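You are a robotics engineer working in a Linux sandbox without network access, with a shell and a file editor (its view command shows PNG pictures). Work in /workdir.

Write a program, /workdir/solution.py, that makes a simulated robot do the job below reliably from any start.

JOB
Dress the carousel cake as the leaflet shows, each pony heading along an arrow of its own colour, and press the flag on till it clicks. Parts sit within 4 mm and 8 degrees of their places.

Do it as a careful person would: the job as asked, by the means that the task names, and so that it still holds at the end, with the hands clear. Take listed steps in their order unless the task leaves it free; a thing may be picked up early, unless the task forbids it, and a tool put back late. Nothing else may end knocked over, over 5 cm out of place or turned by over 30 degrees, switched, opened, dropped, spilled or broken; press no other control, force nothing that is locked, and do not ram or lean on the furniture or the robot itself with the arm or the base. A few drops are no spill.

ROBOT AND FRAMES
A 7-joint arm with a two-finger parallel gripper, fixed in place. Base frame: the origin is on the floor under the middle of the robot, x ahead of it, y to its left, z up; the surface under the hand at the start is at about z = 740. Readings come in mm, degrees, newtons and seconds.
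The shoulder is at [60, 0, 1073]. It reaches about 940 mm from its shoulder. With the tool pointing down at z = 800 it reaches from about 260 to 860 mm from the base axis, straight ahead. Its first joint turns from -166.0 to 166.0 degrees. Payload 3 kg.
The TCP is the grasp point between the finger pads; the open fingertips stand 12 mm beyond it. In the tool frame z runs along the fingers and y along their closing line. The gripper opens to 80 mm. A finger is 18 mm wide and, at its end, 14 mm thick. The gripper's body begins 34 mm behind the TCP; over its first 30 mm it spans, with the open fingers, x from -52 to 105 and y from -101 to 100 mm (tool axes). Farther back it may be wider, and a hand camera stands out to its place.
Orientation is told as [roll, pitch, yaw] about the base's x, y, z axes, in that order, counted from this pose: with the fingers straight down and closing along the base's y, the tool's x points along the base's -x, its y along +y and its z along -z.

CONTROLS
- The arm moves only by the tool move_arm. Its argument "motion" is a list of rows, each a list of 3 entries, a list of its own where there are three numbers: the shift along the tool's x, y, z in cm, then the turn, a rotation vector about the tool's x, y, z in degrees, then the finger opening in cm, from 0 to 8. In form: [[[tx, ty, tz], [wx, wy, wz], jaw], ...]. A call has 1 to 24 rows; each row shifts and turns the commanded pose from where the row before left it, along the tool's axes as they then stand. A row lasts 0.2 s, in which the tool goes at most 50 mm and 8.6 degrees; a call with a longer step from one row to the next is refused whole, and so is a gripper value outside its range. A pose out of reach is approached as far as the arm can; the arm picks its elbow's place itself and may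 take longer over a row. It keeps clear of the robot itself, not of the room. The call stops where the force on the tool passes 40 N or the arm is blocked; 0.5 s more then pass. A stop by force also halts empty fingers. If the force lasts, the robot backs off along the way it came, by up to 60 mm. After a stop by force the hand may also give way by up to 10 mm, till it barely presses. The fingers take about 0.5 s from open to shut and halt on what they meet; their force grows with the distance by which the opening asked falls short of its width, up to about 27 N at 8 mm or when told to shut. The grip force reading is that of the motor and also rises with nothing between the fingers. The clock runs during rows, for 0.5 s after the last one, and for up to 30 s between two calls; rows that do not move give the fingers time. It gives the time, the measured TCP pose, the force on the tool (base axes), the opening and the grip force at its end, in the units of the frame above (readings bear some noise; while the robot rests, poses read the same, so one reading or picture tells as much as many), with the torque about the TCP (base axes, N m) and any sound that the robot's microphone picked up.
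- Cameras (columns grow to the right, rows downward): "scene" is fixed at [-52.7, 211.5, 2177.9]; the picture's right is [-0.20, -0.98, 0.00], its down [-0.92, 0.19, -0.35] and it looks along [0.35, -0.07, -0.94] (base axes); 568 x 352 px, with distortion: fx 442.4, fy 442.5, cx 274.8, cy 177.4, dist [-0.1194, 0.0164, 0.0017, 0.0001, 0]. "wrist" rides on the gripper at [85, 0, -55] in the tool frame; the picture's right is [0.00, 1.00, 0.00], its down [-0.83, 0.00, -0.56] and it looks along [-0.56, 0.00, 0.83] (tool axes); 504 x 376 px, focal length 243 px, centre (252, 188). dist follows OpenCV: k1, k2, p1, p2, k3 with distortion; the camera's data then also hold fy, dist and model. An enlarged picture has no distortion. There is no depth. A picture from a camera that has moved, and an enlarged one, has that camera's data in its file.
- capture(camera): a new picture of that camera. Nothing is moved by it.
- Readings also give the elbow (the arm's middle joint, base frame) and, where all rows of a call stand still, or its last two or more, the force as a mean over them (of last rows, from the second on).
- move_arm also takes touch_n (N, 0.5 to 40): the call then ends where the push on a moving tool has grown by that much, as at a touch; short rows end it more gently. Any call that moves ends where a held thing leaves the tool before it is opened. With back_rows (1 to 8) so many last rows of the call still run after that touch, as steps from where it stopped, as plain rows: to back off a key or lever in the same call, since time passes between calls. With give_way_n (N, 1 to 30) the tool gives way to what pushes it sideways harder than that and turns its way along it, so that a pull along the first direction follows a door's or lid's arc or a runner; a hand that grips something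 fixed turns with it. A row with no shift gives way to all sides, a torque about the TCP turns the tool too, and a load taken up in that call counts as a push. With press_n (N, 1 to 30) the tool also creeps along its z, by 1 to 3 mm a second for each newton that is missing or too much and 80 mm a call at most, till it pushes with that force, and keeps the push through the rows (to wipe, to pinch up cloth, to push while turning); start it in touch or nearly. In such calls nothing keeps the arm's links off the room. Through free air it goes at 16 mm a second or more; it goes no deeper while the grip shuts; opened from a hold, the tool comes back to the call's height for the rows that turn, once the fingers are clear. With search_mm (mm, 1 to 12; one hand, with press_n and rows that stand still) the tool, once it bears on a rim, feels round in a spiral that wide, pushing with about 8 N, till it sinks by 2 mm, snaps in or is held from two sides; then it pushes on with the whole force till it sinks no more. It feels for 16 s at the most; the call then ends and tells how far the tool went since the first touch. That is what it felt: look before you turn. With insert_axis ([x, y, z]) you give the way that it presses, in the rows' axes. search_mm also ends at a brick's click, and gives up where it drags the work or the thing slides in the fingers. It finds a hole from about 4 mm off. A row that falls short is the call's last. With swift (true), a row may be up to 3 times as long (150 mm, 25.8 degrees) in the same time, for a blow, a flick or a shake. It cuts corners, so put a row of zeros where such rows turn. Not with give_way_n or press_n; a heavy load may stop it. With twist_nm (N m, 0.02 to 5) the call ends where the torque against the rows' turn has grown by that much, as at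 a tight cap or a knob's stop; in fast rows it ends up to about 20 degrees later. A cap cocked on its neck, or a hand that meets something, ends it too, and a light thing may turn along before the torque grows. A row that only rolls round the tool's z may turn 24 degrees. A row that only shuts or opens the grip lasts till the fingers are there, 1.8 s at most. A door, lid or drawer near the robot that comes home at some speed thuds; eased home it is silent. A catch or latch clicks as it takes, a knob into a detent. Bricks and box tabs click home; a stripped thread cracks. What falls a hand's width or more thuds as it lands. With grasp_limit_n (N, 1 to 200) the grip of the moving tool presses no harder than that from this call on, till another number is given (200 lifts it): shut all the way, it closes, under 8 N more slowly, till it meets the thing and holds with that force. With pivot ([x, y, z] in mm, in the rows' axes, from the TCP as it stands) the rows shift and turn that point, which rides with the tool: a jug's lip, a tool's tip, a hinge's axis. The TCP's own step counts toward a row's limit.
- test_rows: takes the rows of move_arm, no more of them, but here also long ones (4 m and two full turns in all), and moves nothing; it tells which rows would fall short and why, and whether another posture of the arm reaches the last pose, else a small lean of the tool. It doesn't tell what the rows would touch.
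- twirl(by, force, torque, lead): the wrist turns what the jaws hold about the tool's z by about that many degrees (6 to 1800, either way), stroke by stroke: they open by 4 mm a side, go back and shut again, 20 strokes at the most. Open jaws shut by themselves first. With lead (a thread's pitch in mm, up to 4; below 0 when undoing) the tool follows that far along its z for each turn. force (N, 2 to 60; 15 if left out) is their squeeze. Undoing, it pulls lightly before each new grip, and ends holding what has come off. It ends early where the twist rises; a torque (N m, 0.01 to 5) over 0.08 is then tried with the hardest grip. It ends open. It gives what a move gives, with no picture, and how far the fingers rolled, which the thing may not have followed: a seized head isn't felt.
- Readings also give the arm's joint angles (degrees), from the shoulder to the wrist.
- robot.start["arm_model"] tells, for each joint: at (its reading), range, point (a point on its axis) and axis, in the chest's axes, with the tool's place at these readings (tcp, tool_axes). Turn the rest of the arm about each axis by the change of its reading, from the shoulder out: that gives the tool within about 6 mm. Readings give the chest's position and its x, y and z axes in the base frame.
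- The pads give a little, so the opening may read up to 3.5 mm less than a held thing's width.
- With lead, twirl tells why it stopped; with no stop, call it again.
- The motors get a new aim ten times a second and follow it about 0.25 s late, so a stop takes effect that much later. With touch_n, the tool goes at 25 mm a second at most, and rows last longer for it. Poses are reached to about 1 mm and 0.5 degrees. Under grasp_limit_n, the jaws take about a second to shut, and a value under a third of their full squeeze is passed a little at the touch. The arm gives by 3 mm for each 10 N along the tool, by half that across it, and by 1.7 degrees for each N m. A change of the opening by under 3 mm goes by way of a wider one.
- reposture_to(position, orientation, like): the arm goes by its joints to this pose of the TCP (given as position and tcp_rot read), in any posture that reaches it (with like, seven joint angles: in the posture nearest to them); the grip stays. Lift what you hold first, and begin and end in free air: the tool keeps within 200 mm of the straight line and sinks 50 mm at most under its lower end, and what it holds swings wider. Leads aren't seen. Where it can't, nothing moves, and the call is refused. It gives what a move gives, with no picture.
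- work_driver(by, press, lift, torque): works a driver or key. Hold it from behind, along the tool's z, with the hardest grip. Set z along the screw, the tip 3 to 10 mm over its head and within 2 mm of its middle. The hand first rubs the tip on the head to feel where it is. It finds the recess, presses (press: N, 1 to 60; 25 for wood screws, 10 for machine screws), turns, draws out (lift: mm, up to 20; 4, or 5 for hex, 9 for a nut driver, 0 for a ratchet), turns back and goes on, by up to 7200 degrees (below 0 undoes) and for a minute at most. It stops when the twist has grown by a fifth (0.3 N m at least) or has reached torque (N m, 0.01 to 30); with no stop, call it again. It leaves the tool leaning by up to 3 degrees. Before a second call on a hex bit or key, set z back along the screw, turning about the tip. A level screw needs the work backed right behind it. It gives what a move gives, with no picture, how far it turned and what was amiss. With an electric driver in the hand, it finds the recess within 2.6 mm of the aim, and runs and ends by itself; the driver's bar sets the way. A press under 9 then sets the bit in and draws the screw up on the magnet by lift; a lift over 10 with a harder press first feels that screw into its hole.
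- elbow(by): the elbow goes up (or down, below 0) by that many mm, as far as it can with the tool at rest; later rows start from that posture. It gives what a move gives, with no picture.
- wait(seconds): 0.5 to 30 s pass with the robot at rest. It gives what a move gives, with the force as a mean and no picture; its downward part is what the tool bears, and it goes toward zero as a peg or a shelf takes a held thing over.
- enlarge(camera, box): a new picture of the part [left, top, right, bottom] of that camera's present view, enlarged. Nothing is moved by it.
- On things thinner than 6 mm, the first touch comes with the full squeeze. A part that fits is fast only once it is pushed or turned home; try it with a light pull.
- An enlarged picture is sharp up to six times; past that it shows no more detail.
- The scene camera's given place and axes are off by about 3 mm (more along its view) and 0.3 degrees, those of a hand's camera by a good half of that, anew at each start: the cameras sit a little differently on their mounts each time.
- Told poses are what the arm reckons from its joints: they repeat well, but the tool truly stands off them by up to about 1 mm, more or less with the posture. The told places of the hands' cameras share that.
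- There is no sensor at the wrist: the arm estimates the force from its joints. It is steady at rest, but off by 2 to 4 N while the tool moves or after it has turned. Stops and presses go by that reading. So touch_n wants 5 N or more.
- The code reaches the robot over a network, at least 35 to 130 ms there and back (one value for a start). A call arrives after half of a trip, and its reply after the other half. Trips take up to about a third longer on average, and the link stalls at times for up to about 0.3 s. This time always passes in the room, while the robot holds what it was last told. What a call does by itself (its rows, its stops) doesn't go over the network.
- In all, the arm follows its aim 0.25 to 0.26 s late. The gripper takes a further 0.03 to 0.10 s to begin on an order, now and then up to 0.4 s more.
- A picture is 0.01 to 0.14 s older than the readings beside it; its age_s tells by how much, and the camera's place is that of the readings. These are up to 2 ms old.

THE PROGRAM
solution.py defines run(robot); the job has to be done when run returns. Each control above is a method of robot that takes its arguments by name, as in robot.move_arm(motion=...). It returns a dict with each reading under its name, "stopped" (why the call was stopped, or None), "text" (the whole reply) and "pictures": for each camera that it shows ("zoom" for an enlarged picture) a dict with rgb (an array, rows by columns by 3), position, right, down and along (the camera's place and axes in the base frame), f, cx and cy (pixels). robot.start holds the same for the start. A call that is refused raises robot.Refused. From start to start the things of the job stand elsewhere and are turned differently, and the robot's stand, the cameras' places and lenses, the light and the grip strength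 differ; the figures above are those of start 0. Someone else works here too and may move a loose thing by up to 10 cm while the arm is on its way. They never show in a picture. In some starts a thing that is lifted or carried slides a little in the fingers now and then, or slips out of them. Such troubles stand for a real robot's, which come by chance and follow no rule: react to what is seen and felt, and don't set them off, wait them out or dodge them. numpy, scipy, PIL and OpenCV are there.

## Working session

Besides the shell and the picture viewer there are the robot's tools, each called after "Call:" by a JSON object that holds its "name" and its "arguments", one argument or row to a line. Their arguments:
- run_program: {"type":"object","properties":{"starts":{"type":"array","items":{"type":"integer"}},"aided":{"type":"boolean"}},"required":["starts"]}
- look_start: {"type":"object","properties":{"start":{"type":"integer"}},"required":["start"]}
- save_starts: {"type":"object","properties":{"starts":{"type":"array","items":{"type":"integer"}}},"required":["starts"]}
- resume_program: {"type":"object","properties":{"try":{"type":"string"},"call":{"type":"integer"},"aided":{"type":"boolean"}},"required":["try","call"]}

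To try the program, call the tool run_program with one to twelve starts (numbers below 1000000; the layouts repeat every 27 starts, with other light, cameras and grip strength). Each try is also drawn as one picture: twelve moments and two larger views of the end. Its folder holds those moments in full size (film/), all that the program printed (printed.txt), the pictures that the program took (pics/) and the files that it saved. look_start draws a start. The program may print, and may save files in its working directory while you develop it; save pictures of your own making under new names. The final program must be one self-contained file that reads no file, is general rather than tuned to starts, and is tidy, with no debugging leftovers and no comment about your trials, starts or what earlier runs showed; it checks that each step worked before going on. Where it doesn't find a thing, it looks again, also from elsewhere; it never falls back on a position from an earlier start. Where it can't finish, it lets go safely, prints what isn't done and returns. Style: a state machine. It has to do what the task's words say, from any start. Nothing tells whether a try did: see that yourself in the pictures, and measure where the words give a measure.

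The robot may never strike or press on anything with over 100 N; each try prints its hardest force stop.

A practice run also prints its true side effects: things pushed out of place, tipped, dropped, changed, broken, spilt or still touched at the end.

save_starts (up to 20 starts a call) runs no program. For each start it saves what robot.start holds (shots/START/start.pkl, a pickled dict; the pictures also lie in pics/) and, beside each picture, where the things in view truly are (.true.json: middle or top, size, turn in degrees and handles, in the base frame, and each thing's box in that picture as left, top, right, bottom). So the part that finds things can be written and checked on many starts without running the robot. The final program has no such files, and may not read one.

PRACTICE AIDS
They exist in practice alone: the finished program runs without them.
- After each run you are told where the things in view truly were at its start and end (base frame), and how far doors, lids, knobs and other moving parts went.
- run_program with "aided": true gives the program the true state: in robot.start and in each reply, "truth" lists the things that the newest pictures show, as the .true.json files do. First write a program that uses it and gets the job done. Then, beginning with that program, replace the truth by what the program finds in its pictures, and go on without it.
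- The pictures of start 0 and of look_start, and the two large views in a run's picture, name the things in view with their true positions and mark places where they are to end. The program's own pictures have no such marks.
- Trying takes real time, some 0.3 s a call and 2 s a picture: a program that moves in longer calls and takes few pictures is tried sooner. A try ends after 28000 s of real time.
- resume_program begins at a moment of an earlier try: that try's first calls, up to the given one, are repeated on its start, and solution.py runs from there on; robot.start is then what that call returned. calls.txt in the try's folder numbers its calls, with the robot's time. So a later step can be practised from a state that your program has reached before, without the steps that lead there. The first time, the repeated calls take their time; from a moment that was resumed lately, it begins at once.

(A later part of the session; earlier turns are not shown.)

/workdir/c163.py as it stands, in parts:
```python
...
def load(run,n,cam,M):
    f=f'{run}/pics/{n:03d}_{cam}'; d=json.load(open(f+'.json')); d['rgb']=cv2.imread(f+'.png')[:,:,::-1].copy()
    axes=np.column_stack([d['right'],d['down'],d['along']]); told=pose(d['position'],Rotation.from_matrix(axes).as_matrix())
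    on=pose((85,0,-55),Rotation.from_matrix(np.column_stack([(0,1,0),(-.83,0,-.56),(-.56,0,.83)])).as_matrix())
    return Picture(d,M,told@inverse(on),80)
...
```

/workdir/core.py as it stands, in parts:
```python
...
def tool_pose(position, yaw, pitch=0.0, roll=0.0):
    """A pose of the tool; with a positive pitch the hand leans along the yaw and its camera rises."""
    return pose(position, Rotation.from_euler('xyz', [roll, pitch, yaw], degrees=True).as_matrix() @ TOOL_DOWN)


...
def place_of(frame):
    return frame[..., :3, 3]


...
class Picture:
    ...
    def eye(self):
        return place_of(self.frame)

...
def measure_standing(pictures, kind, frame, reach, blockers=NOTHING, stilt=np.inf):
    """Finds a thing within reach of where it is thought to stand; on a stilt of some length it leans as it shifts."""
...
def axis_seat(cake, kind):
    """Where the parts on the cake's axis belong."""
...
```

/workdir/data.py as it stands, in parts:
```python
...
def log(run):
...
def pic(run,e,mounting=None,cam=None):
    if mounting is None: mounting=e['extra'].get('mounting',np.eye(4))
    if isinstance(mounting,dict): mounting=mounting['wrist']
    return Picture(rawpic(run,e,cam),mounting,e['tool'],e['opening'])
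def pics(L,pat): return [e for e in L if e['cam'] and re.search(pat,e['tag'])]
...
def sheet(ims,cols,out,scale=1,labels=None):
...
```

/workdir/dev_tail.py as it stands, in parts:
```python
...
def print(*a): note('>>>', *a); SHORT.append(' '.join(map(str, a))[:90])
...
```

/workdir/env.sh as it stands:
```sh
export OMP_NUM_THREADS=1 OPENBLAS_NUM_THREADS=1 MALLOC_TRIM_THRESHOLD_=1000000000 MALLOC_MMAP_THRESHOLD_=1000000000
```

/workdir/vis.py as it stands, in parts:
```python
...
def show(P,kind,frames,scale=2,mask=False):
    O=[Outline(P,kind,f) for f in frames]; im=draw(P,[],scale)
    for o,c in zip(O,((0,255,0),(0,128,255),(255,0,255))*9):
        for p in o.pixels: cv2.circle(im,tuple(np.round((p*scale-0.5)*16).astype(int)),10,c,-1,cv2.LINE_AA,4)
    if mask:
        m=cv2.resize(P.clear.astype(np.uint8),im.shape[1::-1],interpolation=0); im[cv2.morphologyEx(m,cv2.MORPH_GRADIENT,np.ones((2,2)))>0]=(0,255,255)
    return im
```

```bash
cd /workdir; cat src/d1_pictures.py src/d3_fitting.py; cat data.py vis.py; cat ev_tip.py
```

```text
# ----------------------------------------------------------------------------------------------
# Pictures
# ----------------------------------------------------------------------------------------------
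# Each paint as conditions on a pixel's tints: (mix of the tints, value that does not fit, value that fits fully).
ROSY, WARM, LIGHT = np.eye(3)
COOL = [(WARM, 0.6, 0.3), (ROSY, 0.4, 0.25), (ROSY, -0.4, -0.25)]
PAINTS = {'pink': [(ROSY, 0.2, 0.5)], 'yellow': [(ROSY, -0.42, -0.65), (WARM, 1.1, 1.45)], 'blue': COOL,
          'white': COOL + [(LIGHT, -0.2, -0.05)], 'green': [(ROSY + WARM, -0.2, -0.5), (ROSY, -0.2, -0.45)],
          'dark': [(LIGHT, -0.1, -0.3)]}


def sample(image, pixels):
    """The image's values at pixel coordinates of shape (rows, columns, 2)."""
    if not pixels.size:
        return np.zeros(pixels.shape[:2] + image.shape[2:], np.float32)
    return cv2.remap(image, (pixels - 0.5).astype(np.float32), None, cv2.INTER_LINEAR, borderMode=cv2.BORDER_REPLICATE)


class Picture:
    """A picture from the hand's camera; the mounting's error, as far as it is known, is shared between pictures."""

    def __init__(self, data, mounting, tool, opening):
        self.rgb, self.mounting, self.tool, self.opening = data['rgb'], mounting, tool, opening
        axes = np.column_stack([data['right'], data['down'], data['along']])
        self.told = pose(data['position'], Rotation.from_matrix(axes).as_matrix())
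        self.focal = np.array([data['f'], data.get('fy', data['f'])], float)
        self.distortion = data.get('dist')
        self.centre = np.array([data['cx'], data['cy']], float)
        self.size = np.array(self.rgb.shape[1::-1])
        self.grains = {}

    @property
    def frame(self):
        return self.told @ self.mounting

    @property
    def eye(self):
        return place_of(self.frame)

    def scale_at(self, points):
        """Pixels per mm at these points."""
        return self.focal[0] / np.maximum((points - self.eye) @ self.frame[:3, 2], 1)

    def project(self, points, frame=None):
        """Pixel coordinates of points; those that the lens cannot see land far outside."""
        frame = self.frame if frame is None else frame
        local = (np.asarray(points, float) - frame[:3, 3]) @ frame[:3, :3]
        plane = local[..., :2] / np.maximum(local[..., 2:], 1e-3)
        if self.distortion is not None:
            k1, k2, p1, p2, k3 = self.distortion
            square = np.minimum((plane ** 2).sum(-1, keepdims=True), 2.0)
            plane = (plane * (1 + square * (k1 + square * (k2 + square * k3)) + 2 * (plane @ [p2, p1])[..., None])
                     + square * [p2, p1])
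        return np.clip(plane * self.focal + self.centre, -1e4, 1e4)

    def clear(self):
        """Where the picture shows the room rather than its border or the fingers."""
        mask = np.zeros(self.rgb.shape[:2], np.uint8)
        mask[3:-3, 3:-3] = 1
        corners = hand_corners(self.opening + 5).reshape(-1, len(CORNERS), 3)
        for box in corners[len(HAND_BOXES):]:
            cv2.fillConvexPoly(mask, cv2.convexHull(self.project(transform(self.tool, box)).astype(np.int32)), 0)
        return mask.astype(bool)

    def look_up(self, image, pixels):
        cells = np.clip(pixels, 0, self.size - 1).astype(int)
        return image[cells[..., 1], cells[..., 0]]

    def shows(self, pixels):
        return self.look_up(self.clear, pixels)

    def opponent(self):
        """Brightness and two colour differences, lightly smoothed."""
        mix = np.array([(0.33, 0.34, 0.33), (1.0, -1.0, 0.0), (0.0, 0.8, -0.8)], np.float32)
        return cv2.GaussianBlur(self.rgb.astype(np.float32) @ mix.T, (0, 0), 0.7)

    def tints(self):
        """How rosy and how warm each pixel is, whatever its brightness, and how much lighter than its surroundings."""
        mix = np.array([(1, -2, 1), (1, 0, -1), (0, 1, 0)], np.float32)
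        tints = np.log(cv2.GaussianBlur(self.rgb.astype(np.float32), (0, 0), 0.6) + 6) @ mix.T
        tints[..., 2] -= cv2.GaussianBlur(tints[..., 2].copy(), (0, 0), 0.025 * self.focal[0])
        return tints

    def paint(self, name):
        """How well each pixel fits one of the kit's paints, from 0 to 1."""
        return np.prod([ramp(self.tints @ np.float32(mix), low, high) for mix, low, high in PAINTS[name]], 0)

    def grain(self, blur):
        """The direction across the edges near each pixel, as a complex number of twice its angle."""
        blur = 1.25 ** round(np.log(max(blur, 0.5)) / np.log(1.25))
        if blur not in self.grains:
            across, down = (cv2.Sobel(self.opponent, cv2.CV_32F, dx, 1 - dx) / 8 for dx in (1, 0))
            energy = (across ** 2 + down ** 2).sum(2) + (0.025 * (self.opponent[..., 0] + 25)) ** 2
            field = np.dstack([(across ** 2 - down ** 2).sum(2) / energy, 2 * (across * down).sum(2) / energy])
            field = cv2.GaussianBlur(field, (0, 0), blur) - cv2.GaussianBlur(field, (0, 0), 4 * blur)
            self.grains[blur] = field[..., 0] + 1j * field[..., 1]
        return self.grains[blur]


class Camera:
    """Aims the hand's camera and takes pictures, whole or enlarged round a place."""

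    def __init__(self, robot, arm):
        self.robot, self.arm = robot, arm
        self.mounting = np.eye(4)
        self.lens = self.whole()
        self.on_tool = inverse(arm.tool) @ self.lens.told

    def _picture(self, data):
        return Picture(data, self.mounting, self.arm.tool, self.arm.opening)

    def whole(self):
        return self._picture(self.robot.capture(camera='wrist')['pictures']['wrist'])

    def enlarged(self, points):
        """A picture that just holds these points."""
        size = self.lens.size
        pixels = np.clip(self.lens.project(points, self.arm.tool @ self.on_tool), 0, size)
        low, high = pixels.min(0), pixels.max(0)
        half = size * np.clip(((high - low + 8) / size).max(), 1 / 6, 1) / 2
        if half[0] > 0.45 * size[0]:
            return self.whole()
        middle = np.clip((low + high) / 2, half, size - half)
        box = [int(round(value)) for value in (*(middle - half), *(middle + half))]
        return self._picture(self.robot.enlarge(camera='wrist', box=box)['pictures']['zoom'])

    def close_up(self, kind, frame, margin, below=0.0):
        """A picture of a thing with a margin round it, and with more room along its axis below it."""
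        shape = np.vstack([SHAPES[kind], SHAPES[kind] - (0, 0, below, 0)])
        offsets = np.vstack([np.eye(3), -np.eye(3)])[:, None] * (shape[:, 3:] + margin)
        return self.enlarged(transform(frame, (shape[:, :3] + offsets).reshape(-1, 3)))

    def viewing_pose(self, target, away, yaw, pitch):
        """The tool pose from which the camera looks at a target so far away."""
        tool = tool_pose((0, 0, 0), yaw, pitch)
        camera = tool @ self.on_tool
        return shifted(tool, target - camera[:3, 2] * away - place_of(camera))

    def aim_at(self, target, away, yaw, pitch):
        """Brings the camera to look at a target, as nearly as wished as the arm can; False if it cannot at all."""
        changes = list(itertools.product((0, 90), (0, 20, -20, 45, -45, 90, -90), (0, -15, 15, -30)))
        poses = [self.viewing_pose(target, *np.add((away, yaw, pitch), change)) for change in changes]
        ways = self.arm.planner.approaches(poses, 0, 80, least=25)
        ways.sort(key=lambda way: way.cost + np.abs(changes[way.index]) @ (0.12, 0.25, 0.33))
        for way in ways[:4]:
            try:
                self.arm.travel(way)
            except NoWay:
                continue
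            if self.arm.jaw < 80:
                self.arm.set_jaw(80)
            return True
        return False


# ----------------------------------------------------------------------------------------------
# Laying a thing's edges onto the edges in pictures
# ----------------------------------------------------------------------------------------------
NOTHING = np.zeros((0, 4))


def hidden_by(blockers, eye, points):
    """Which points lie behind one of the balls."""
    rays, offsets = unit(points - eye), blockers[:, :3] - eye
    along = rays @ offsets.T
    passing = (offsets ** 2).sum(1) - along ** 2 < blockers[:, 3] ** 2
    return (passing & (along > 0) & (along + blockers[:, 3] < np.linalg.norm(points - eye, axis=1)[:, None])).any(1)


class Outline:
    """The edges that a thing in some frame shows in a picture, and the picture's edges beside them."""

    def __init__(self, picture, kind, frame, blockers=NOTHING):
        self.picture = picture
        points, directions = visible_edges(LOOKS[kind], transform(inverse(frame), picture.eye[None])[0])
        world = transform(frame, points)
        pixels = picture.project(world)
        along = picture.project(transform(frame, points + 0.1 * directions)) - pixels
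        length = np.linalg.norm(along, axis=1) / (0.1 * picture.scale_at(world))
        good = picture.shows(pixels) & (length > 0.25) & ~hidden_by(blockers, picture.eye, world)
        self.points, self.directions, self.pixels = points[good], directions[good], pixels[good]
        self.normals = unit(along[good])[:, ::-1] * [1, -1]
        self.share = good.sum() / max(1, (length > 0.25).sum())
        self.scale = picture.scale_at(world).mean() if len(world) else 1.0
        self.found = self.strength = None

    def search(self, reach):
        """Finds the best edge within so many pixels on the normal through each point."""
        steps = np.arange(-np.ceil(reach) - 1.5, np.ceil(reach) + 1.6, 0.5)
        line = self.pixels[:, None] + self.normals[:, None] * steps[:, None]
        beside = self.normals[:, None, ::-1] * [1.2, -1.2]
        strips = np.array([sample(self.picture.opponent, line + side * beside) for side in range(-2, 3)])
        colours = strips.mean(0)
        slope = np.linalg.norm(colours[:, 2:] - colours[:, :-2], axis=2)
        peaks = (slope[:, 1:-1] >= slope[:, 2:]) & (slope[:, 1:-1] > slope[:, :-2])
        askew = np.linalg.norm(strips[3:].mean(0) - strips[:2].mean(0), axis=2)[:, 2:-2] / 3.6
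        floor = 0.02 * (colours[:, 2:-2, 0] + 20)
        strength = peaks * slope[:, 1:-1] ** 2 / (slope[:, 1:-1] ** 2 + 4 * askew ** 2 + floor ** 2)
        worth = strength * slope[:, 1:-1] ** 0.25 * np.exp(-0.8 * (steps[2:-2] / reach) ** 2)
        best, rows = worth.argmax(1), np.arange(len(line))
        before, peak, after = (slope[rows, best + shift] for shift in range(3))
        offset = steps[best + 2] + 0.25 * np.clip((after - before) / np.maximum(2 * peak - before - after, 1e-6), -1, 1)
        self.strength = strength[rows, best]
        self.found = self.pixels + self.normals * offset[:, None]
        return self

    def misses(self, frame, camera=None):
        """How many pixels each edge of the thing lies from the edge found for it."""
        return ((self.picture.project(transform(frame, self.points), camera) - self.found) * self.normals).sum(1)

    def agreement(self, frames, slack):
        """How well the picture's edges run along these ones in each of many frames, give or take slack mm."""
        grain = self.picture.grain(slack * self.scale)
        chosen = np.arange(len(self.points)) * 0.618 % 1 * len(self.points) < 120
        pixels = self.picture.project(transform(frames, self.points[chosen]))
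        along = self.picture.project(transform(frames, (self.points + 0.1 * self.directions)[chosen])) - pixels
        expected = -np.exp(2j * np.arctan2(along[..., 1], along[..., 0]))
        return ((self.picture.look_up(grain, pixels) * expected.conj()).real * self.picture.shows(pixels)).mean(1)


def settle(misses, weights, values, spreads, tolerance):
    """Values near zero, in units of their spreads, that make most of the misses small."""
    now = misses(values)
    slopes = np.column_stack([(misses(values + step) - now) / 0.01 if step.any() else 0 * now
                              for step in np.diag(spreads) * 0.01])
    change = np.zeros(len(values))
    for _ in range(8):
        trust = weights / (1 + ((now + slopes @ change) / tolerance) ** 2) ** 1.5 / tolerance ** 2
        normal = slopes.T @ (slopes * trust[:, None]) + np.eye(len(values))
        change = -np.linalg.solve(normal, slopes.T @ (trust * now) + values / np.maximum(spreads, 1e-9))
    return values + change * spreads


def displacement(values):
    """The pose for three shifts and a rotation vector."""
    return pose(values[:3], rotation(values[3:]))


class Sighting:
    """A frame for a thing, with the share of its edges that the pictures bear out."""

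    def __init__(self, frame, support):
        self.frame, self.support = frame, support


def fitted(pictures, kind, frame, spreads, pivot=None, blockers=NOTHING, reaches=(2.5, 1.5, 0.9, 0.6)):
    """Lays a thing's edges onto the pictures; it may shift and turn along the pivot's axes by about the spreads."""
    pivot = pose(place_of(frame)) if pivot is None else pivot
    values, spreads, rest = np.zeros(6), np.array(spreads, float), inverse(pivot) @ frame

    def moved(by):
        return pivot @ displacement(by) @ rest

    def outlines(reach):
        drawn = [Outline(picture, kind, moved(values), blockers) for picture in pictures]
        return [outline.search(max(1.5, reach * outline.scale)) for outline in drawn if outline.share > 0.2]

    for reach in reaches:
        seen = outlines(reach)
        if not seen:
            return Sighting(frame, 0.0)
        tolerance = np.concatenate([np.full(len(o.points), max(0.6, 0.25 * reach * o.scale)) for o in seen])
        values = settle(lambda by: np.concatenate([outline.misses(moved(by)) for outline in seen]),
                        0.2 * np.concatenate([outline.strength for outline in seen]), values, spreads, tolerance)
    borne = [o.strength * np.exp(-0.5 * (o.misses(moved(values)) / (0.6 + 0.06 * o.scale)) ** 2) for o in outlines(0.4)]
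    return Sighting(moved(values), np.concatenate(borne).mean() if borne else 0.0)


def displacements(*ranges):
    """The poses for all combinations of three shifts and three turns."""
    values = np.array(list(itertools.product(*[np.atleast_1d(entry) for entry in ranges])), float)
    frames = np.tile(np.eye(4), (len(values), 1, 1))
    frames[:, :3, 3], frames[:, :3, :3] = values[:, :3], rotation(values[:, 3:])
    return frames


def span(reach, step):
    return np.arange(-np.floor(reach / step), np.floor(reach / step) + 1) * step


def likeliest(pictures, kind, starts, moves, slack, count, blockers=NOTHING):
    """The few distinct frames, out of all moves from all starts, in which a thing best agrees with the pictures."""
    frames, score = np.array(starts)[:, None] @ moves, np.zeros((len(starts), len(moves)))
    for (index, start), picture in itertools.product(enumerate(starts), pictures):
        outline = Outline(picture, kind, start, blockers)
        if outline.share > 0.2:
            score[index] += np.concatenate([outline.agreement(batch, slack) for batch in batches(frames[index], 200)])
    frames, score = frames.reshape(-1, 4, 4), score.ravel()
    marks = transform(frames, SHAPES[kind][::max(1, len(SHAPES[kind]) // 6), :3] + [3, 0, 0])
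    chosen = []
    while len(chosen) < count and np.isfinite(score.max()):
        chosen.append(frames[score.argmax()])
        score[np.linalg.norm(marks - marks[score.argmax()], axis=2).max(1) < 1.5 + 2 * slack] = -np.inf
    return chosen


def best_of(sightings):
    return max(sightings, key=lambda sighting: sighting.support, default=Sighting(np.eye(4), 0.0))
import pickle,glob,json,cv2,numpy as np,re,os
from core import *
def runs(pat='01[23]_*'): return sorted(glob.glob('runs/'+pat))
def log(run):
    L=pickle.load(open(run+'/log.pkl','rb'))
    ns=sorted({int(os.path.basename(f).split('_')[0]) for f in glob.glob(run+'/pics/*.png')})
    E=[e for e in L if e['cam']]
    assert len(ns)==len(E),(run,len(ns),len(E))
    for e,n in zip(E,ns): e['file']=n
    last=None
    for e in L:
        if 'position' in e['reply'] and (last is None or e['call'] not in ('capture','enlarge')): last=e['reply']
        e['tool']=tool_pose(last['position'],last['tcp_rot'][2],last['tcp_rot'][1],last['tcp_rot'][0]); e['opening']=last['opening']
    return L
def rawpic(run,e,cam=None):
    cam=cam or e['cam'][0]
    f=f"{run}/pics/{e['file']:03d}_{cam}"
    d=json.load(open(f+'.json')); d['rgb']=cv2.imread(f+'.png')[:,:,::-1].copy(); return d
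def pic(run,e,mounting=None,cam=None):
    if mounting is None: mounting=e['extra'].get('mounting',np.eye(4))
    if isinstance(mounting,dict): mounting=mounting['wrist']
    return Picture(rawpic(run,e,cam),mounting,e['tool'],e['opening'])
def pics(L,pat): return [e for e in L if e['cam'] and re.search(pat,e['tag'])]
def tool_at(L,e):
    r=[x for x in L if x['n']<=e['n'] and 'position' in x['reply']][-1]['reply']
    return tool_pose(r['position'],r['tcp_rot'][2],r['tcp_rot'][1],r['tcp_rot'][0])
def sheet(ims,cols,out,scale=1,labels=None):
    o=[]
    for i,im in enumerate(ims):
        im=np.ascontiguousarray(im[:,:,::-1]) if im.ndim==3 else cv2.cvtColor(im,cv2.COLOR_GRAY2BGR)
        if scale!=1: im=cv2.resize(im,None,fx=scale,fy=scale,interpolation=cv2.INTER_AREA if scale<1 else cv2.INTER_CUBIC)
        if labels: cv2.putText(im,str(labels[i]),(3,12),0,0.45,(0,255,0),1)
        o.append(im)
    H=max(i.shape[0] for i in o);W=max(i.shape[1] for i in o)
    o=[cv2.copyMakeBorder(i,0,H-i.shape[0]+2,0,W-i.shape[1]+2,0) for i in o]
    while len(o)%cols: o.append(o[0]*0)
    cv2.imwrite(out,np.vstack([np.hstack(o[i:i+cols]) for i in range(0,len(o),cols)]))
def true_cake(L):
    t=[t for t in L[0]['reply']['truth'] if t['name']=='iced cake'][0]
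    return upright((t['centre'][0],t['centre'][1],752),t['yaw']+90)
from data import *
def draw(P,outs,scale=2,found=False,col=(0,255,0)):
    im=cv2.resize(P.rgb,None,fx=scale,fy=scale,interpolation=cv2.INTER_CUBIC)
    g=200/max(60,np.percentile(im,97)); im=np.clip(im*g,0,255).astype(np.uint8)
    for o in outs:
        for p in o.pixels: cv2.circle(im,tuple(np.round((p*scale-0.5)*16).astype(int)),10,col,-1,cv2.LINE_AA,4)
        if found and o.found is not None:
            for p,s in zip(o.found,o.strength):
                if s>0.5: cv2.circle(im,tuple(np.round((p*scale-0.5)*16).astype(int)),10,(0,128,255),-1,cv2.LINE_AA,4)
    return im
def calib(ps,cake,mount=True,verbose=False):
    M=ps[0].mounting; v=np.zeros(10); sp=np.array([5,5,0.6,3, 1.0,1.0,2.5,.12,.12,.12])
    if not mount: sp[4:]=1e-3
    fr=lambda v: cake@upright(v[:3],v[3])
    for reach in (8,6,4,3,2,2):
        M['wrist']=displacement(v[4:]) if mount else M['wrist']
        O=[Outline(p,'cake',fr(v)) for p in ps]
        for o in O: o.search(reach)
        f=lambda v: np.concatenate([o.misses(fr(v),o.picture.told@displacement(v[4:]) if mount else None) for o in O])
        v=settle(f,np.concatenate([o.strength for o in O])*0.05,v,sp,reach/3)
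    if mount: M['wrist']=displacement(v[4:])
    return fr(v),v,O,f(v)
def mounted(r,L=None):
    f=r+'/cal.pkl'
    if os.path.exists(f): return pickle.load(open(f,'rb'))
    L=L or log(r); M={'wrist':np.eye(4),'scene':np.eye(4)}
    ps=[pic(r,e,M) for e in pics(L,'^cake') if e['call']=='enlarge']
    c=calib(ps,true_cake(L))[0]
    pickle.dump((M,c),open(f,'wb')); return M,c
def fit(ps,kind,frame,sp=(3,3,1,1e-3,1e-3,3),reaches=(3,2,1.2,0.8,0.8),hides=None):
    v=np.zeros(6); sp=np.array(sp,float); fr=lambda v: frame@displacement(v)
    for reach in reaches:
        O=[Outline(p,kind,fr(v)) for p in ps]
        for o in O: o.search(max(2,reach*o.picture.scale_at(place_of(frame)+UP*40)))
        f=lambda v: np.concatenate([o.misses(fr(v)) for o in O])
        v=settle(f,np.concatenate([o.strength for o in O])*0.2,v,sp,max(0.7,reach*0.6))
    O=[Outline(p,kind,fr(v)) for p in ps]
    for o in O: o.search(2)
    return fr(v),v,O
def crop(im,O,scale,m=20):
    p=np.vstack([o.pixels for o in O])*scale; a=np.maximum(p.min(0)-m,0).astype(int); b=(p.max(0)+m).astype(int)
    return im[a[1]:b[1],a[0]:b[0]]
def rectify(P,frame,xs,zs,y,k=12,marks=None):
    X,Z=np.meshgrid(np.arange(xs[0],xs[1],1/k)+.5/k,np.arange(zs[1],zs[0],-1/k)-.5/k)
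    px=P.project(transform(frame,np.stack([X,np.full_like(X,y),Z],-1).reshape(-1,3))).reshape(X.shape+(2,))
    im=cv2.remap(P.rgb,(px-.5).astype(np.float32),None,cv2.INTER_CUBIC); im=np.clip(im*(230/np.percentile(im,99)),0,255).astype(np.uint8)
    for x in range(int(np.ceil(xs[0]/5))*5,xs[1],5):
        for z in range(int(np.ceil(zs[0]/5))*5,zs[1],5):
            cv2.circle(im,(int((x-xs[0])*k),int((zs[1]-z)*k)),2 if x%10 or z%10 else 3,(0,255,255),-1)
        if x%10==0: cv2.putText(im,str(x),(int((x-xs[0])*k)-8,im.shape[0]-4),0,.5,(0,255,255))
    for z in range(int(np.ceil(zs[0]/10))*10,zs[1],10): cv2.putText(im,str(z),(2,int((zs[1]-z)*k)+5),0,.5,(0,255,255))
    if marks is not None: cv2.polylines(im,[np.round(np.c_[marks[:,0]-xs[0],zs[1]-marks[:,1]]*k*16).astype(np.int32)],True,(0,255,0),1,cv2.LINE_AA,4)
    return im
FLAGS={1:(375,-84,-118),2:(288,169,-86),3:(303,17,-99),6:(460,7,-140),10:(310,282,133),15:(369,209,-70),18:(392,264,128),20:(311,-102,-56),21:(437,188,73),25:(355,-39,168)}
def start_of(r): return int(r.split('start')[1])
def true_flag(r):
    if start_of(r) not in FLAGS: return None
    x,y,a=FLAGS[start_of(r)]; return upright(np.array([x,y,752.])-15*heading(float(a)),a)

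def show(P,kind,frames,scale=2,mask=False):
    O=[Outline(P,kind,f) for f in frames]; im=draw(P,[],scale)
    for o,c in zip(O,((0,255,0),(0,128,255),(255,0,255))*9):
        for p in o.pixels: cv2.circle(im,tuple(np.round((p*scale-0.5)*16).astype(int)),10,c,-1,cv2.LINE_AA,4)
    if mask:
        m=cv2.resize(P.clear.astype(np.uint8),im.shape[1::-1],interpolation=0); im[cv2.morphologyEx(m,cv2.MORPH_GRADIENT,np.ones((2,2)))>0]=(0,255,255)
    return im
from data import *
for r in sorted(glob.glob('runs/025_*')+glob.glob('runs/026_*')+glob.glob('runs/035_*')+glob.glob('runs/036_*')+glob.glob('runs/039_*')):
    T=open(r+'/out.txt').read(); L=log(r)
    for kind in ('bead',):
        I=[e for e in L if e['tag']==kind+':INSERT' and e['extra']['seat'][2,3]>900]
        if not I: continue
        e=I[0]; x=e['extra']; tool=e['tool']; cam=tool[:3,:3]@np.array([-.56,0,.83]); d=unit(cam*LEVEL)
        off=place_of(x['seat']-x['cake'])
        tilt=np.degrees(np.arccos(-cam[2]))
        last=[q for q in I if q['extra']['seat'] is x['seat'] or True][-1]
        mv=place_of(last['tool']-x['cake'])
        V=[q for q in L if q['tag']==kind+':VERIFY' and q['n']>last['n']]
        print(r[5:],'view %.0f'%tilt,'tip along %.1f across %.1f'%(off@d,np.cross(d,off)[2]),'tool-axis along %.1f across %.1f'%(mv@d,np.cross(d,mv)[2]),'op',I[0]['opening'],last['opening'],len(I))
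```

```bash
cd /workdir; . ./env.sh; cat > c45.py <<'E'
from vis import *
r='runs/045_start193'; L=pickle.load(open(r+'/log.pkl','rb'))
ns=sorted({int(os.path.basename(f).split('_')[0]) for f in glob.glob(r+'/pics/*.png')})
print(len(ns), ns[:5], ns[-5:], len([e for e in L if e['cam']]))
for e in L:
    if 'SIGHT' in e['tag']: print(e['n'], e['call'], e['cam'], e['reply'].get('position'), e['reply'].get('tcp_rot'))
E
python3 c45.py; cat c193.py | head -40; cat src/e1_transfers.py
```

```text
117 [424, 429, 433, 435, 444] [823, 826, 828, 830, 832] 117
3 reposture_to [] [535.8, -424.2, 1120.2] [-0.1, 30.1, 14.9]
4 reposture_to [] [415.9, -381.7, 1091.1] [-0.1, 30.2, -14.8]
5 move_arm [] [415.7, -381.6, 1055.2] [-0.1, 30.1, -14.7]
6 enlarge ['zoom'] None None
17 reposture_to [] [534.0, -424.4, 1119.9] [-0.1, 29.8, 14.9]
18 reposture_to [] [474.9, -410.8, 1106.4] [20.4, 2.4, 76.9]
19 reposture_to [] [416.4, -381.9, 1091.2] [0.1, -14.9, 135.3]
20 move_arm [] [416.5, -381.6, 1054.2] [0.1, -15.0, 135.3]
21 enlarge ['zoom'] None None
229 reposture_to [] [243.7, -415.6, 1040.8] [3.3, 14.8, -8.1]
230 reposture_to [] [415.9, -381.5, 1091.6] [0.1, 45.1, 15.4]
231 move_arm [] [416.6, -381.5, 1055.1] [0.1, 45.2, 15.4]
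232 enlarge ['zoom'] None None
233 move_arm [] [416.3, -381.1, 1091.4] [0.1, 45.0, 15.5]
234 enlarge ['zoom'] None None
from c163 import *
L=log('runs/039_start193'); x=[e for e in L if e['tag']=='bead:INSERT'][0]['extra']; M=x['mounting']; cake=x['cake']
print('M',place_of(M).round(1),'cake',place_of(cake).round(1))
tip=axis_seat(cake,'tip'); ims=[]
for r,ns in (('runs/038_start193',(409,425)),('runs/039_start193',[e['file'] for e in pics(L,'bead:SIGHT_TIP')])):
    for n in ns:
        p=load(r,n,'zoom',M); p.opening=42
        s=measure_standing([p],'tip',tip,11)
        f=fitted([p],'tip',s.frame,(4,4,4,0,0,0))
        print(r,n,'eye',p.eye.round(),round(s.support,2),place_of(s.frame).round(1),'free',round(f.support,2),place_of(f.frame).round(1))
        ims.append(vis.show(p,'tip',[s.frame],1))
for r,n in (('runs/038_start193',444),('runs/039_start193',pics(L,'bead:AIM')[0]['file'])):
    p=load(r,n,'zoom',M); p.opening=23.8
    s=measure_held(p,'bead',upright(place_of(p.tool)-UP*16,0))
    print(r,n,round(s.support,2),'foot-tool',place_of(s.frame-p.tool).round(1),'axis',np.degrees(s.frame[:2,2]).round(1),place_of(p.tool).round(1))
    ims.append(vis.show(p,'bead',[s.frame],1))
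sheet(ims,3,'pics/s.png',0.9)


# ----------------------------------------------------------------------------------------------
# How each part is taken and set down
# ----------------------------------------------------------------------------------------------
ASKEW = 5.0
SHORT_LIFT = 45.0
ALL_ROUND = range(0, 360, 30)
ROUND_KINDS = ('pole', 'stick', 'bead')
# The share of a flat part's skew that the pads take out; the pennant has play between them, as its mast is thicker.
SQUARING = {'pony': 1.0, 'flag': 0.8}


def grip(x, z, yaw, pitch, penalty=0.0):
    """A pose of the tool in a part's frame, with the cost of using it."""
    return tool_pose((x, 0, z), yaw, pitch), penalty


class Handling:
    """How a kind of part is handled.

    width is its size between the pads and opening that of the fingers round it; lifts are the rises at the pick and at
    the seat, depth is how far it sinks into its seat, and slide is how far it may slip and still be held safely.
    Spare grips are for places where the usual ones do not fit; tilt is the most from which the part rights itself.
    """

    def __init__(self, grips, spins, width, opening, lifts, depth, slide, spare_grips=(), tilt=ASKEW):
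        self.grips, self.spare_grips, self.spins = grips, spare_grips, spins
        self.width, self.opening = width, opening
        self.lifts, self.depth, self.slide, self.tilt = lifts, depth, slide, tilt


HANDLING = {
    'pole': Handling([grip(0, 198, 0, 0)], ALL_ROUND, 8, 30, (110, 75), HOLE_DEPTH, 14),
    'stick': Handling([grip(0, 115, 0, 0), grip(0, 123, 0, 0, 2), grip(0, 123, 0, -15, 8)], ALL_ROUND, 10, 30,
                      (160, 150), HOLE_DEPTH, 12),
    'pony': Handling([grip(-17, 43, 180, 27), grip(16, 47, 0, 27), grip(-19, 42, 180, 21, 3), grip(18, 47, 0, 22, 3)],
                     [0], 8, 22, (160, 190), TAB_DEPTH, 8,
                     [grip(x, z, yaw, pitch, 3) for x, z in ((-14, 40), (14, 46)) for yaw in (0, 180)
                      for pitch in (-16, 0, 16)]),
    'canopy': Handling([grip(0, 73.5, yaw, 0) for yaw in (0, 30)], range(0, 360, 60), 26, 52, (215, 110), 60, 5,
                       [grip(0, 73.5, yaw, pitch, 6) for yaw in (0, 30) for pitch in (-18, 18)]),
    'bead': Handling([grip(0, 16 + min(abs(pitch) / 15, 2), 0, pitch, abs(pitch) / 6)
                      for pitch in (0, 15, -15, 30, -30, 45)],
                     range(0, 360, 15), 25, 42, (120, 80), BEAD_DEPTH, 5,
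                     [grip(0, 18, 7.5, pitch, 4 + abs(pitch) / 6) for pitch in (0, 8, -8, 22, -22, 38, -40, 52)], 15),
    'flag': Handling([grip(2, z, yaw + skew, pitch, abs(pitch) / 6 + abs(skew) / 10 + (z - 40) / 6 + 2 * (yaw == 0))
                      for z in (40, 52) for yaw in (0, 180) for skew in (0, 20, -20)
                      for pitch in (0, 15, -15, 30, -30)],
                     [0], 4, 24, (120, 70), 12, 9,
                     [grip(0, 73, yaw, 0, 10) for yaw in range(0, 360, 15)]
                     + [grip(0, 73.4, yaw, pitch, 13) for yaw in (90, 270) for pitch in (-15, 15)]),
}


def centred_in_fingers(kind, held):
    """How a part, given in the tool's frame, lies once the pads have closed on it and squared up its flats."""
    if kind == 'pony' or kind == 'flag' and inverse(held)[2, 3] < FLAG_HEIGHT:
        turn = SQUARING[kind] * np.cross(held[:3, 1], (0, np.sign(held[1, 1]), 0))
    else:
        turn = np.cross(held[:3, 2], unit(held[:3, 2] * (1, 0, 1)))
    result = pose(axes=rotation(np.degrees(turn))) @ held
    result[1, 3] = 0
    return result


class Part:
    """A part of the kit; its frame is None while it is not known where it is."""

    def __init__(self, name, label, frame=None):
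        self.name, self.label, self.kind, self.frame = name, label, kind_of(label), frame
        self.seated, self.moves, self.mishaps = False, 0, 0

    def at(self, frame):
        return Part(self.name, self.label, frame)


class Transfer:
    """A way to take a part from where it is to a seat, with one grip."""

    def __init__(self, part, pick, place, cost, ignore):
        self.part, self.pick, self.place, self.cost, self.ignore = part, pick, place, cost, ignore
        self.seat = place.goal @ centred_in_fingers(part.kind, inverse(pick.goal) @ part.frame)


def ways_to(planner, part, frames, grips, lift, ignore, least=FAIR_GAP):
    """For each grip, the approaches to the part as it would stand in any of these frames."""
    goals = [frame @ tool for frame in frames for tool, _ in grips]
    found = planner.approaches(goals, lift, HANDLING[part.kind].opening, ignore, least)
    return [[way for way in found if way.index % len(grips) == index] for index in range(len(grips))]


def transfers(planner, part, seats, ignore=(), tight=False):
    """The best transfer of a part to each seat that it can get to, cheapest first; seats are (frame, penalty).

    In a tight place the spare grips are tried too, and a loose part is lifted less and reached through narrower gaps.
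    """
    handling = HANDLING[part.kind]
    grips = [*handling.grips, *handling.spare_grips] if tight else handling.grips
    ignore = [part.name, *ignore]
    lift, least = (SHORT_LIFT, LEAST_GAP) if tight and part.kind in LOOSE_KINDS else (handling.lifts[0], FAIR_GAP)
    picks = ways_to(planner, part, [frame for frame, _ in spun(part.frame, handling.spins)], grips, lift, ignore, least)
    usable = [index for index, ways in enumerate(picks) if ways]
    if not usable or not seats:
        return []
    grips, picks = [grips[index] for index in usable], [picks[index] for index in usable]
    holds = [(inverse(centred_in_fingers(part.kind, inverse(tool))), penalty) for tool, penalty in grips]
    places = ways_to(planner, part, [frame for frame, _ in seats], holds, handling.lifts[1], ignore)
    best = {}
    for (_, penalty), pick_ways, place_ways in zip(grips, picks, places):
        for pick, place in itertools.product(pick_ways, place_ways):
            seat = place.index // len(grips)
            cost = pick.cost + place.cost + penalty + seats[seat][1] + np.abs(pick.hover - place.hover).max() / 60
            if seat not in best or cost < best[seat].cost:
                best[seat] = Transfer(part, pick, place, cost, ignore)
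    return sorted(best.values(), key=lambda transfer: transfer.cost)


def best_transfer(planner, part, seats, ignore=(), tight=False):
    return next(iter(transfers(planner, part, seats, ignore, tight)), None)


def spun(frame, spins, penalty=0.0):
    return [(frame @ upright((0, 0, 0), spin), penalty) for spin in spins]


def pony_seat(cake, index):
    return cake @ upright(heading(60.0 * index) * RING_RADIUS + UP * (CAKE_HEIGHT - TAB_DEPTH), 60 * index + 90)


def stick_seat(cake, index):
    return cake @ pose(heading(60.0 * index + 30) * RING_RADIUS + UP * (CAKE_HEIGHT - HOLE_DEPTH))


def axis_seat(cake, kind):
    """Where the parts on the cake's axis belong."""
    pole = CAKE_HEIGHT - HOLE_DEPTH
    bead = pole + POLE_LENGTH - BEAD_DEPTH
    heights = {'pole': pole, 'tip': pole + POLE_LENGTH, 'canopy': bead - CANOPY_HEIGHT, 'bead': bead,
               'flag': bead + BEAD_HEIGHT}
    return cake @ upright(UP * heights[kind], -90)


def pony_transfer(planner, cake, ponies, free_arrows, free_slots):
    """The next move of a pony: onto an arrow of its colour, or else into a rack slot from which it can get there."""
    def onto(pony, arrows, ignore=()):
        return best_transfer(planner, pony, [(pony_seat(cake, index), 0.0) for index in arrows], ignore)

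    def cost_of(transfer):
        return 60.0 if transfer is None else transfer.cost

    names, share = [pony.name for pony in ponies], {}
    for colour in ARROW_TINTS:
        herd = [pony for pony in ponies if pony.label == f'{colour} pony']
        arrows = [index for index in free_arrows if ARROW_COLOURS[index] == colour]
        costs = {(pony, index): cost_of(onto(pony, [index], names)) for pony in herd for index in arrows}
        pairings = [list(zip(order, places)) for order in itertools.permutations(herd)
                    for places in itertools.permutations(arrows)]
        share.update(min(pairings, key=lambda pairs: sum(costs[pair] for pair in pairs)))
    direct = min((onto(pony, [index]) for pony, index in share.items()), key=cost_of, default=None)
    if direct is not None:
        return direct
    best = None
    for (pony, index), slot, spin in itertools.product(share.items(), free_slots, (0, 180)):
        seat = slot @ upright((0, 0, 0), spin)
        onward = onto(pony.at(seat), [index])
        relay = onward and best_transfer(planner, pony, [(seat, onward.cost)], tight=True)
        if relay and (best is None or relay.cost < best.cost):
            best = relay
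    return best


def finishing_transfer(planner, cake, part, tight=False):
    """The transfer of the pole, canopy, bead or flag to the cake's axis, turned as the leaflet shows if it can be."""
    seat = axis_seat(cake, part.kind)
    if part.kind == 'flag':
        seats = spun(seat, [0]) + spun(seat, [180], 8.0) + spun(seat, [60, 120, 240, 300], 15.0)
    else:
        seats = spun(seat, range(0, 360, 60 if part.kind == 'canopy' else 30))
    return best_transfer(planner, part, seats, ['pole'] if part.kind == 'canopy' else [], tight)


def cost_when_built(planner, cake, part):
    """What the last move of the bead or the flag will cost once the carousel stands beside it."""
    stays = ('furniture', 'cake', 'stand', 'flag')
    later = planner.imagining({name: shape for name, shape in planner.things.items() if name in stays})
    for kind in ('pole', 'canopy'):
        later.put(kind, kind, axis_seat(cake, kind))
    for index in range(6):
        later.put(f'pony {index}', 'pony', pony_seat(cake, index))
        later.put(f'stick {index}', 'stick', stick_seat(cake, index))
    transfer = finishing_transfer(later, cake, part)
    return np.inf if transfer is None else transfer.cost


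def parking_transfer(planner, cake, part, limit):
    """A move of the bead or the flag to open board that costs less than the limit, or None."""
    grid = itertools.product(range(-110, 91, 25), range(-410, -209, 25), [0.0])
    spots = transform(planner.board, np.array(list(grid)))
    room = ball_gap(balls(spots + UP * 10, 0)[:, None], planner.obstacles([part.name]))
    open_spots = ((room > 42) & (np.linalg.norm(spots - place_of(cake), axis=1) > 235)
                  & (np.linalg.norm(spots - place_of(part.frame), axis=1) > 50))
    comfort = np.minimum(room, 70) - 0.2 * np.abs(np.linalg.norm(spots[:, :2], axis=1) - 520)
    ranked = spots[open_spots][np.argsort(-comfort[open_spots])[:16:2]]
    for tight, chosen in itertools.product((False, True), batches(ranked, 5)):
        seats = [(upright(spot, yaw), 0.0) for spot in chosen for yaw in range(0, 360, 45)]
        for transfer in transfers(planner, part, seats, tight=tight)[:6]:
            if transfer.cost < limit and cost_when_built(planner, cake, part.at(transfer.seat)) < min(limit, 25):
                return transfer
    return None
```

```bash
cd /workdir; . ./env.sh; cat > c45.py <<'E'
from vis import *
r='runs/045_start193'; L=pickle.load(open(r+'/log.pkl','rb'))
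ns=sorted({int(os.path.basename(f).split('_')[0]) for f in glob.glob(r+'/pics/*.png')})
E=[e for e in L if e['cam']]
for e,n in zip(E,ns): e['file']=n
last=None
for e in L:
    if 'position' in e['reply'] and (last is None or e['call'] not in ('capture','enlarge')): last=e['reply']
    e['tool']=tool_pose(last['position'],last['tcp_rot'][2],last['tcp_rot'][1],last['tcp_rot'][0]); e['opening']=last['opening']
if __name__=='__main__':
  ims=[]
  for e in pics(L,'SIGHT'):
    p=pic(r,e); tip=axis_seat(e['extra']['cake'],'tip')
    s=measure_standing([p],'tip',tip,11); print(e['n'],p.eye.round(),round(s.support,2),place_of(s.frame).round(1))
    ims.append(show(p,'tip',[s.frame],1))
  for e in [q for q in pics(L,'bead:AIM') if q['n'] in (39,251)]:
    p=pic(r,e); ims.append(show(p,'tip',[axis_seat(e['extra']['cake'],'tip')],1))
  sheet(ims,3,'pics/s.png',1)
E
python3 c45.py
```

```text
6 [ 372. -369. 1146.] 0.74 [ 416.5 -381.8 1025.6]
21 [ 485. -450. 1085.] 0.76 [ 418.1 -383.  1026. ]
232 [ 397. -386. 1154.] 0.42 [ 427.2 -382.5 1025.4]
234 [ 396. -386. 1190.] 0.59 [ 412.9 -382.2 1025.4]
```

View /workdir/pics/s.png

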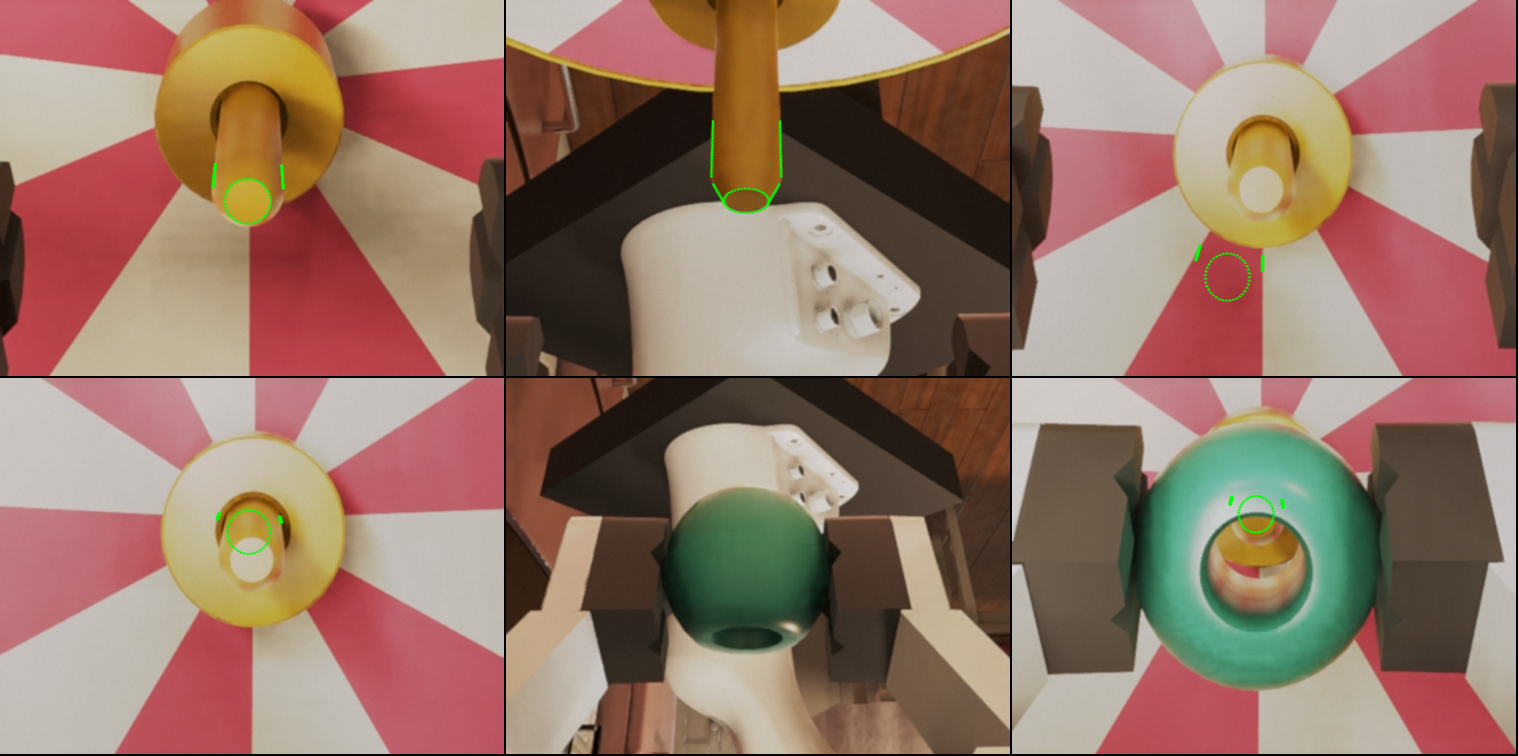

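```bash
cd /workdir; . ./env.sh; python3 ev_tip.py; python3 - <<'E'
import pickle
L=pickle.load(open('runs/045_start193/log.pkl','rb'))
T=[e['reply']['truth'] for e in L if e['reply'].get('truth')]
for t in T[5]:
    if t['name'].split()[-1] in ('pole','bead','canopy'): print(t)
E
```

```text
025_start34 view 3 tip along -0.2 across 1.2 tool-axis along 1.1 across 0.9 op 22.3 22.3 3
025_start35 view 20 tip along 0.7 across 0.5 tool-axis along -0.7 across -0.6 op 22.4 22.4 3
025_start36 view 34 tip along -0.0 across 0.3 tool-axis along 0.7 across 0.4 op 23.8 23.8 3
025_start38 view 34 tip along -2.0 across 0.2 tool-axis along -2.2 across 0.2 op 22.4 22.4 3
025_start39 view 34 tip along -0.1 across 0.7 tool-axis along -0.1 across 0.8 op 22.4 22.4 3
025_start40 view 34 tip along -0.1 across 0.4 tool-axis along 0.1 across 0.4 op 22.5 22.5 3
025_start41 view 34 tip along -0.5 across -0.5 tool-axis along -0.5 across -0.1 op 22.7 22.7 3
025_start57 view 49 tip along 1.4 across -0.7 tool-axis along 2.2 across -0.4 op 22.6 22.6 3
025_start72 view 19 tip along -0.3 across 0.3 tool-axis along -0.5 across -0.2 op 24.0 24.0 3
025_start73 view 34 tip along -0.6 across -0.0 tool-axis along -1.3 across -0.4 op 22.3 22.3 3
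025_start79 view 11 tip along 0.2 across -0.1 tool-axis along -0.6 across -0.5 op 23.7 23.7 3
026_start112 view 34 tip along 1.1 across -0.4 tool-axis along -0.1 across -0.7 op 22.2 22.2 3
026_start113 view 49 tip along -0.3 across 0.2 tool-axis along -2.0 across 0.7 op 22.4 22.4 3
026_start114 view 19 tip along 0.5 across -0.1 tool-axis along -0.2 across -0.8 op 23.9 23.9 3
026_start116 view 49 tip along 0.2 across -0.2 tool-axis along -1.7 across 0.7 op 22.4 22.4 3
026_start117 view 34 tip along -0.5 across 0.4 tool-axis along -0.7 across 0.5 op 23.8 23.8 3
026_start123 view 49 tip along -0.1 across -0.3 tool-axis along -0.4 across -0.4 op 23.6 23.6 3
026_start124 view 49 tip along 0.2 across 0.3 tool-axis along -0.1 across 0.4 op 22.3 22.3 3
026_start125 view 49 tip along -0.3 across -0.1 tool-axis along -1.9 across -0.5 op 22.5 22.5 3
026_start130 view 34 tip along -1.2 across 0.8 tool-axis along -2.0 across 1.3 op 23.8 23.8 3
026_start131 view 34 tip along 1.1 across 0.8 tool-axis along 0.6 across 0.2 op 22.4 22.4 3
026_start132 view 34 tip along -0.1 across 0.6 tool-axis along 0.9 across 0.2 op 23.2 23.6 3
026_start134 view 47 tip along -0.9 across -0.8 tool-axis along 0.1 across -1.1 op 22.3 22.3 3
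035_start117 view 34 tip along 0.5 across -0.2 tool-axis along 1.5 across -0.7 op 24.0 24.0 3
035_start123 view 50 tip along -1.0 across -0.5 tool-axis along -1.8 across -0.1 op 22.3 22.3 3
035_start124 view 49 tip along -1.2 across 0.4 tool-axis along -1.4 across 0.5 op 22.3 22.3 3
035_start125 view 19 tip along 0.2 across 0.3 tool-axis along -0.7 across 1.0 op 22.5 22.5 3
035_start130 view 20 tip along -0.4 across 0.1 tool-axis along -1.5 across 0.6 op 22.4 22.4 3
035_start131 view 34 tip along 1.5 across 0.6 tool-axis along 0.4 across -1.3 op 24.0 24.0 3
035_start132 view 34 tip along 0.7 across 0.3 tool-axis along 1.7 across 0.7 op 23.2 23.2 3
035_start164 view 34 tip along -0.3 across -0.3 tool-axis along -0.3 across -0.0 op 22.4 22.4 3
035_start167 view 49 tip along -2.0 across 0.5 tool-axis along -3.6 across 0.4 op 22.2 22.2 3
035_start168 view 3 tip along 0.5 across -1.3 tool-axis along 0.5 across -0.2 op 22.4 22.2 3
035_start181 view 34 tip along 0.2 across 1.4 tool-axis along 0.5 across 0.4 op 23.7 23.7 3
036_start116 view 19 tip along 0.2 across -0.4 tool-axis along -0.1 across -0.1 op 22.2 22.2 3
036_start141 view 4 tip along 0.5 across -0.6 tool-axis along 1.6 across 0.2 op 22.2 22.2 3
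036_start154 view 34 tip along -0.1 across -0.1 tool-axis along -0.8 across -0.0 op 23.4 23.4 3
036_start157 view 20 tip along 0.4 across 0.3 tool-axis along 0.8 across 0.6 op 22.5 22.5 3
036_start164 view 34 tip along -1.0 across -0.7 tool-axis along -3.5 across -0.6 op 22.0 22.0 3
036_start167 view 48 tip along -2.5 across 0.3 tool-axis along -4.5 across 1.0 op 22.2 22.2 3
036_start181 view 34 tip along 0.2 across 0.3 tool-axis along 0.7 across -0.1 op 23.7 23.7 3
036_start36 view 34 tip along 0.0 across 0.7 tool-axis along -0.2 across -0.0 op 23.8 22.1 3
036_start39 view 33 tip along 0.2 across 0.2 tool-axis along -1.0 across 0.1 op 22.4 22.4 3
036_start58 view 12 tip along 0.3 across 0.2 tool-axis along 0.3 across 0.4 op 22.4 22.4 3
036_start72 view 18 tip along -0.8 across 1.1 tool-axis along 1.9 across 0.7 op 23.7 23.7 3
036_start73 view 34 tip along -0.8 across 0.2 tool-axis along -0.8 across 1.0 op 23.8 23.8 3
039_start193 view 49 tip along -2.3 across -0.7 tool-axis along -3.2 across -0.6 op 23.8 23.8 3
039_start197 view 19 tip along 0.2 across -0.7 tool-axis along 1.1 across -0.4 op 23.4 23.5 3
{'name': 'centre pole', 'centre': [417.0, -382.0, 915.0], 'size': [16.0, 16.0, 222.0], 'yaw': -120.0, 'tilt': 0, 'foot_top_z': [804.0, 1026.0]}
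{'name': 'striped canopy', 'centre': [418.0, -382.0, 958.0], 'size': [185.0, 185.0, 72.0], 'yaw': -135.0, 'tilt': 0, 'foot_top_z': [922.0, 994.0]}
{'name': 'wooden bead', 'centre': [581.0, -464.0, 750.0], 'size': [25.0, 25.0, 20.0], 'yaw': -21.0, 'tilt': 0, 'foot_top_z': [740.0, 760.0]}
```

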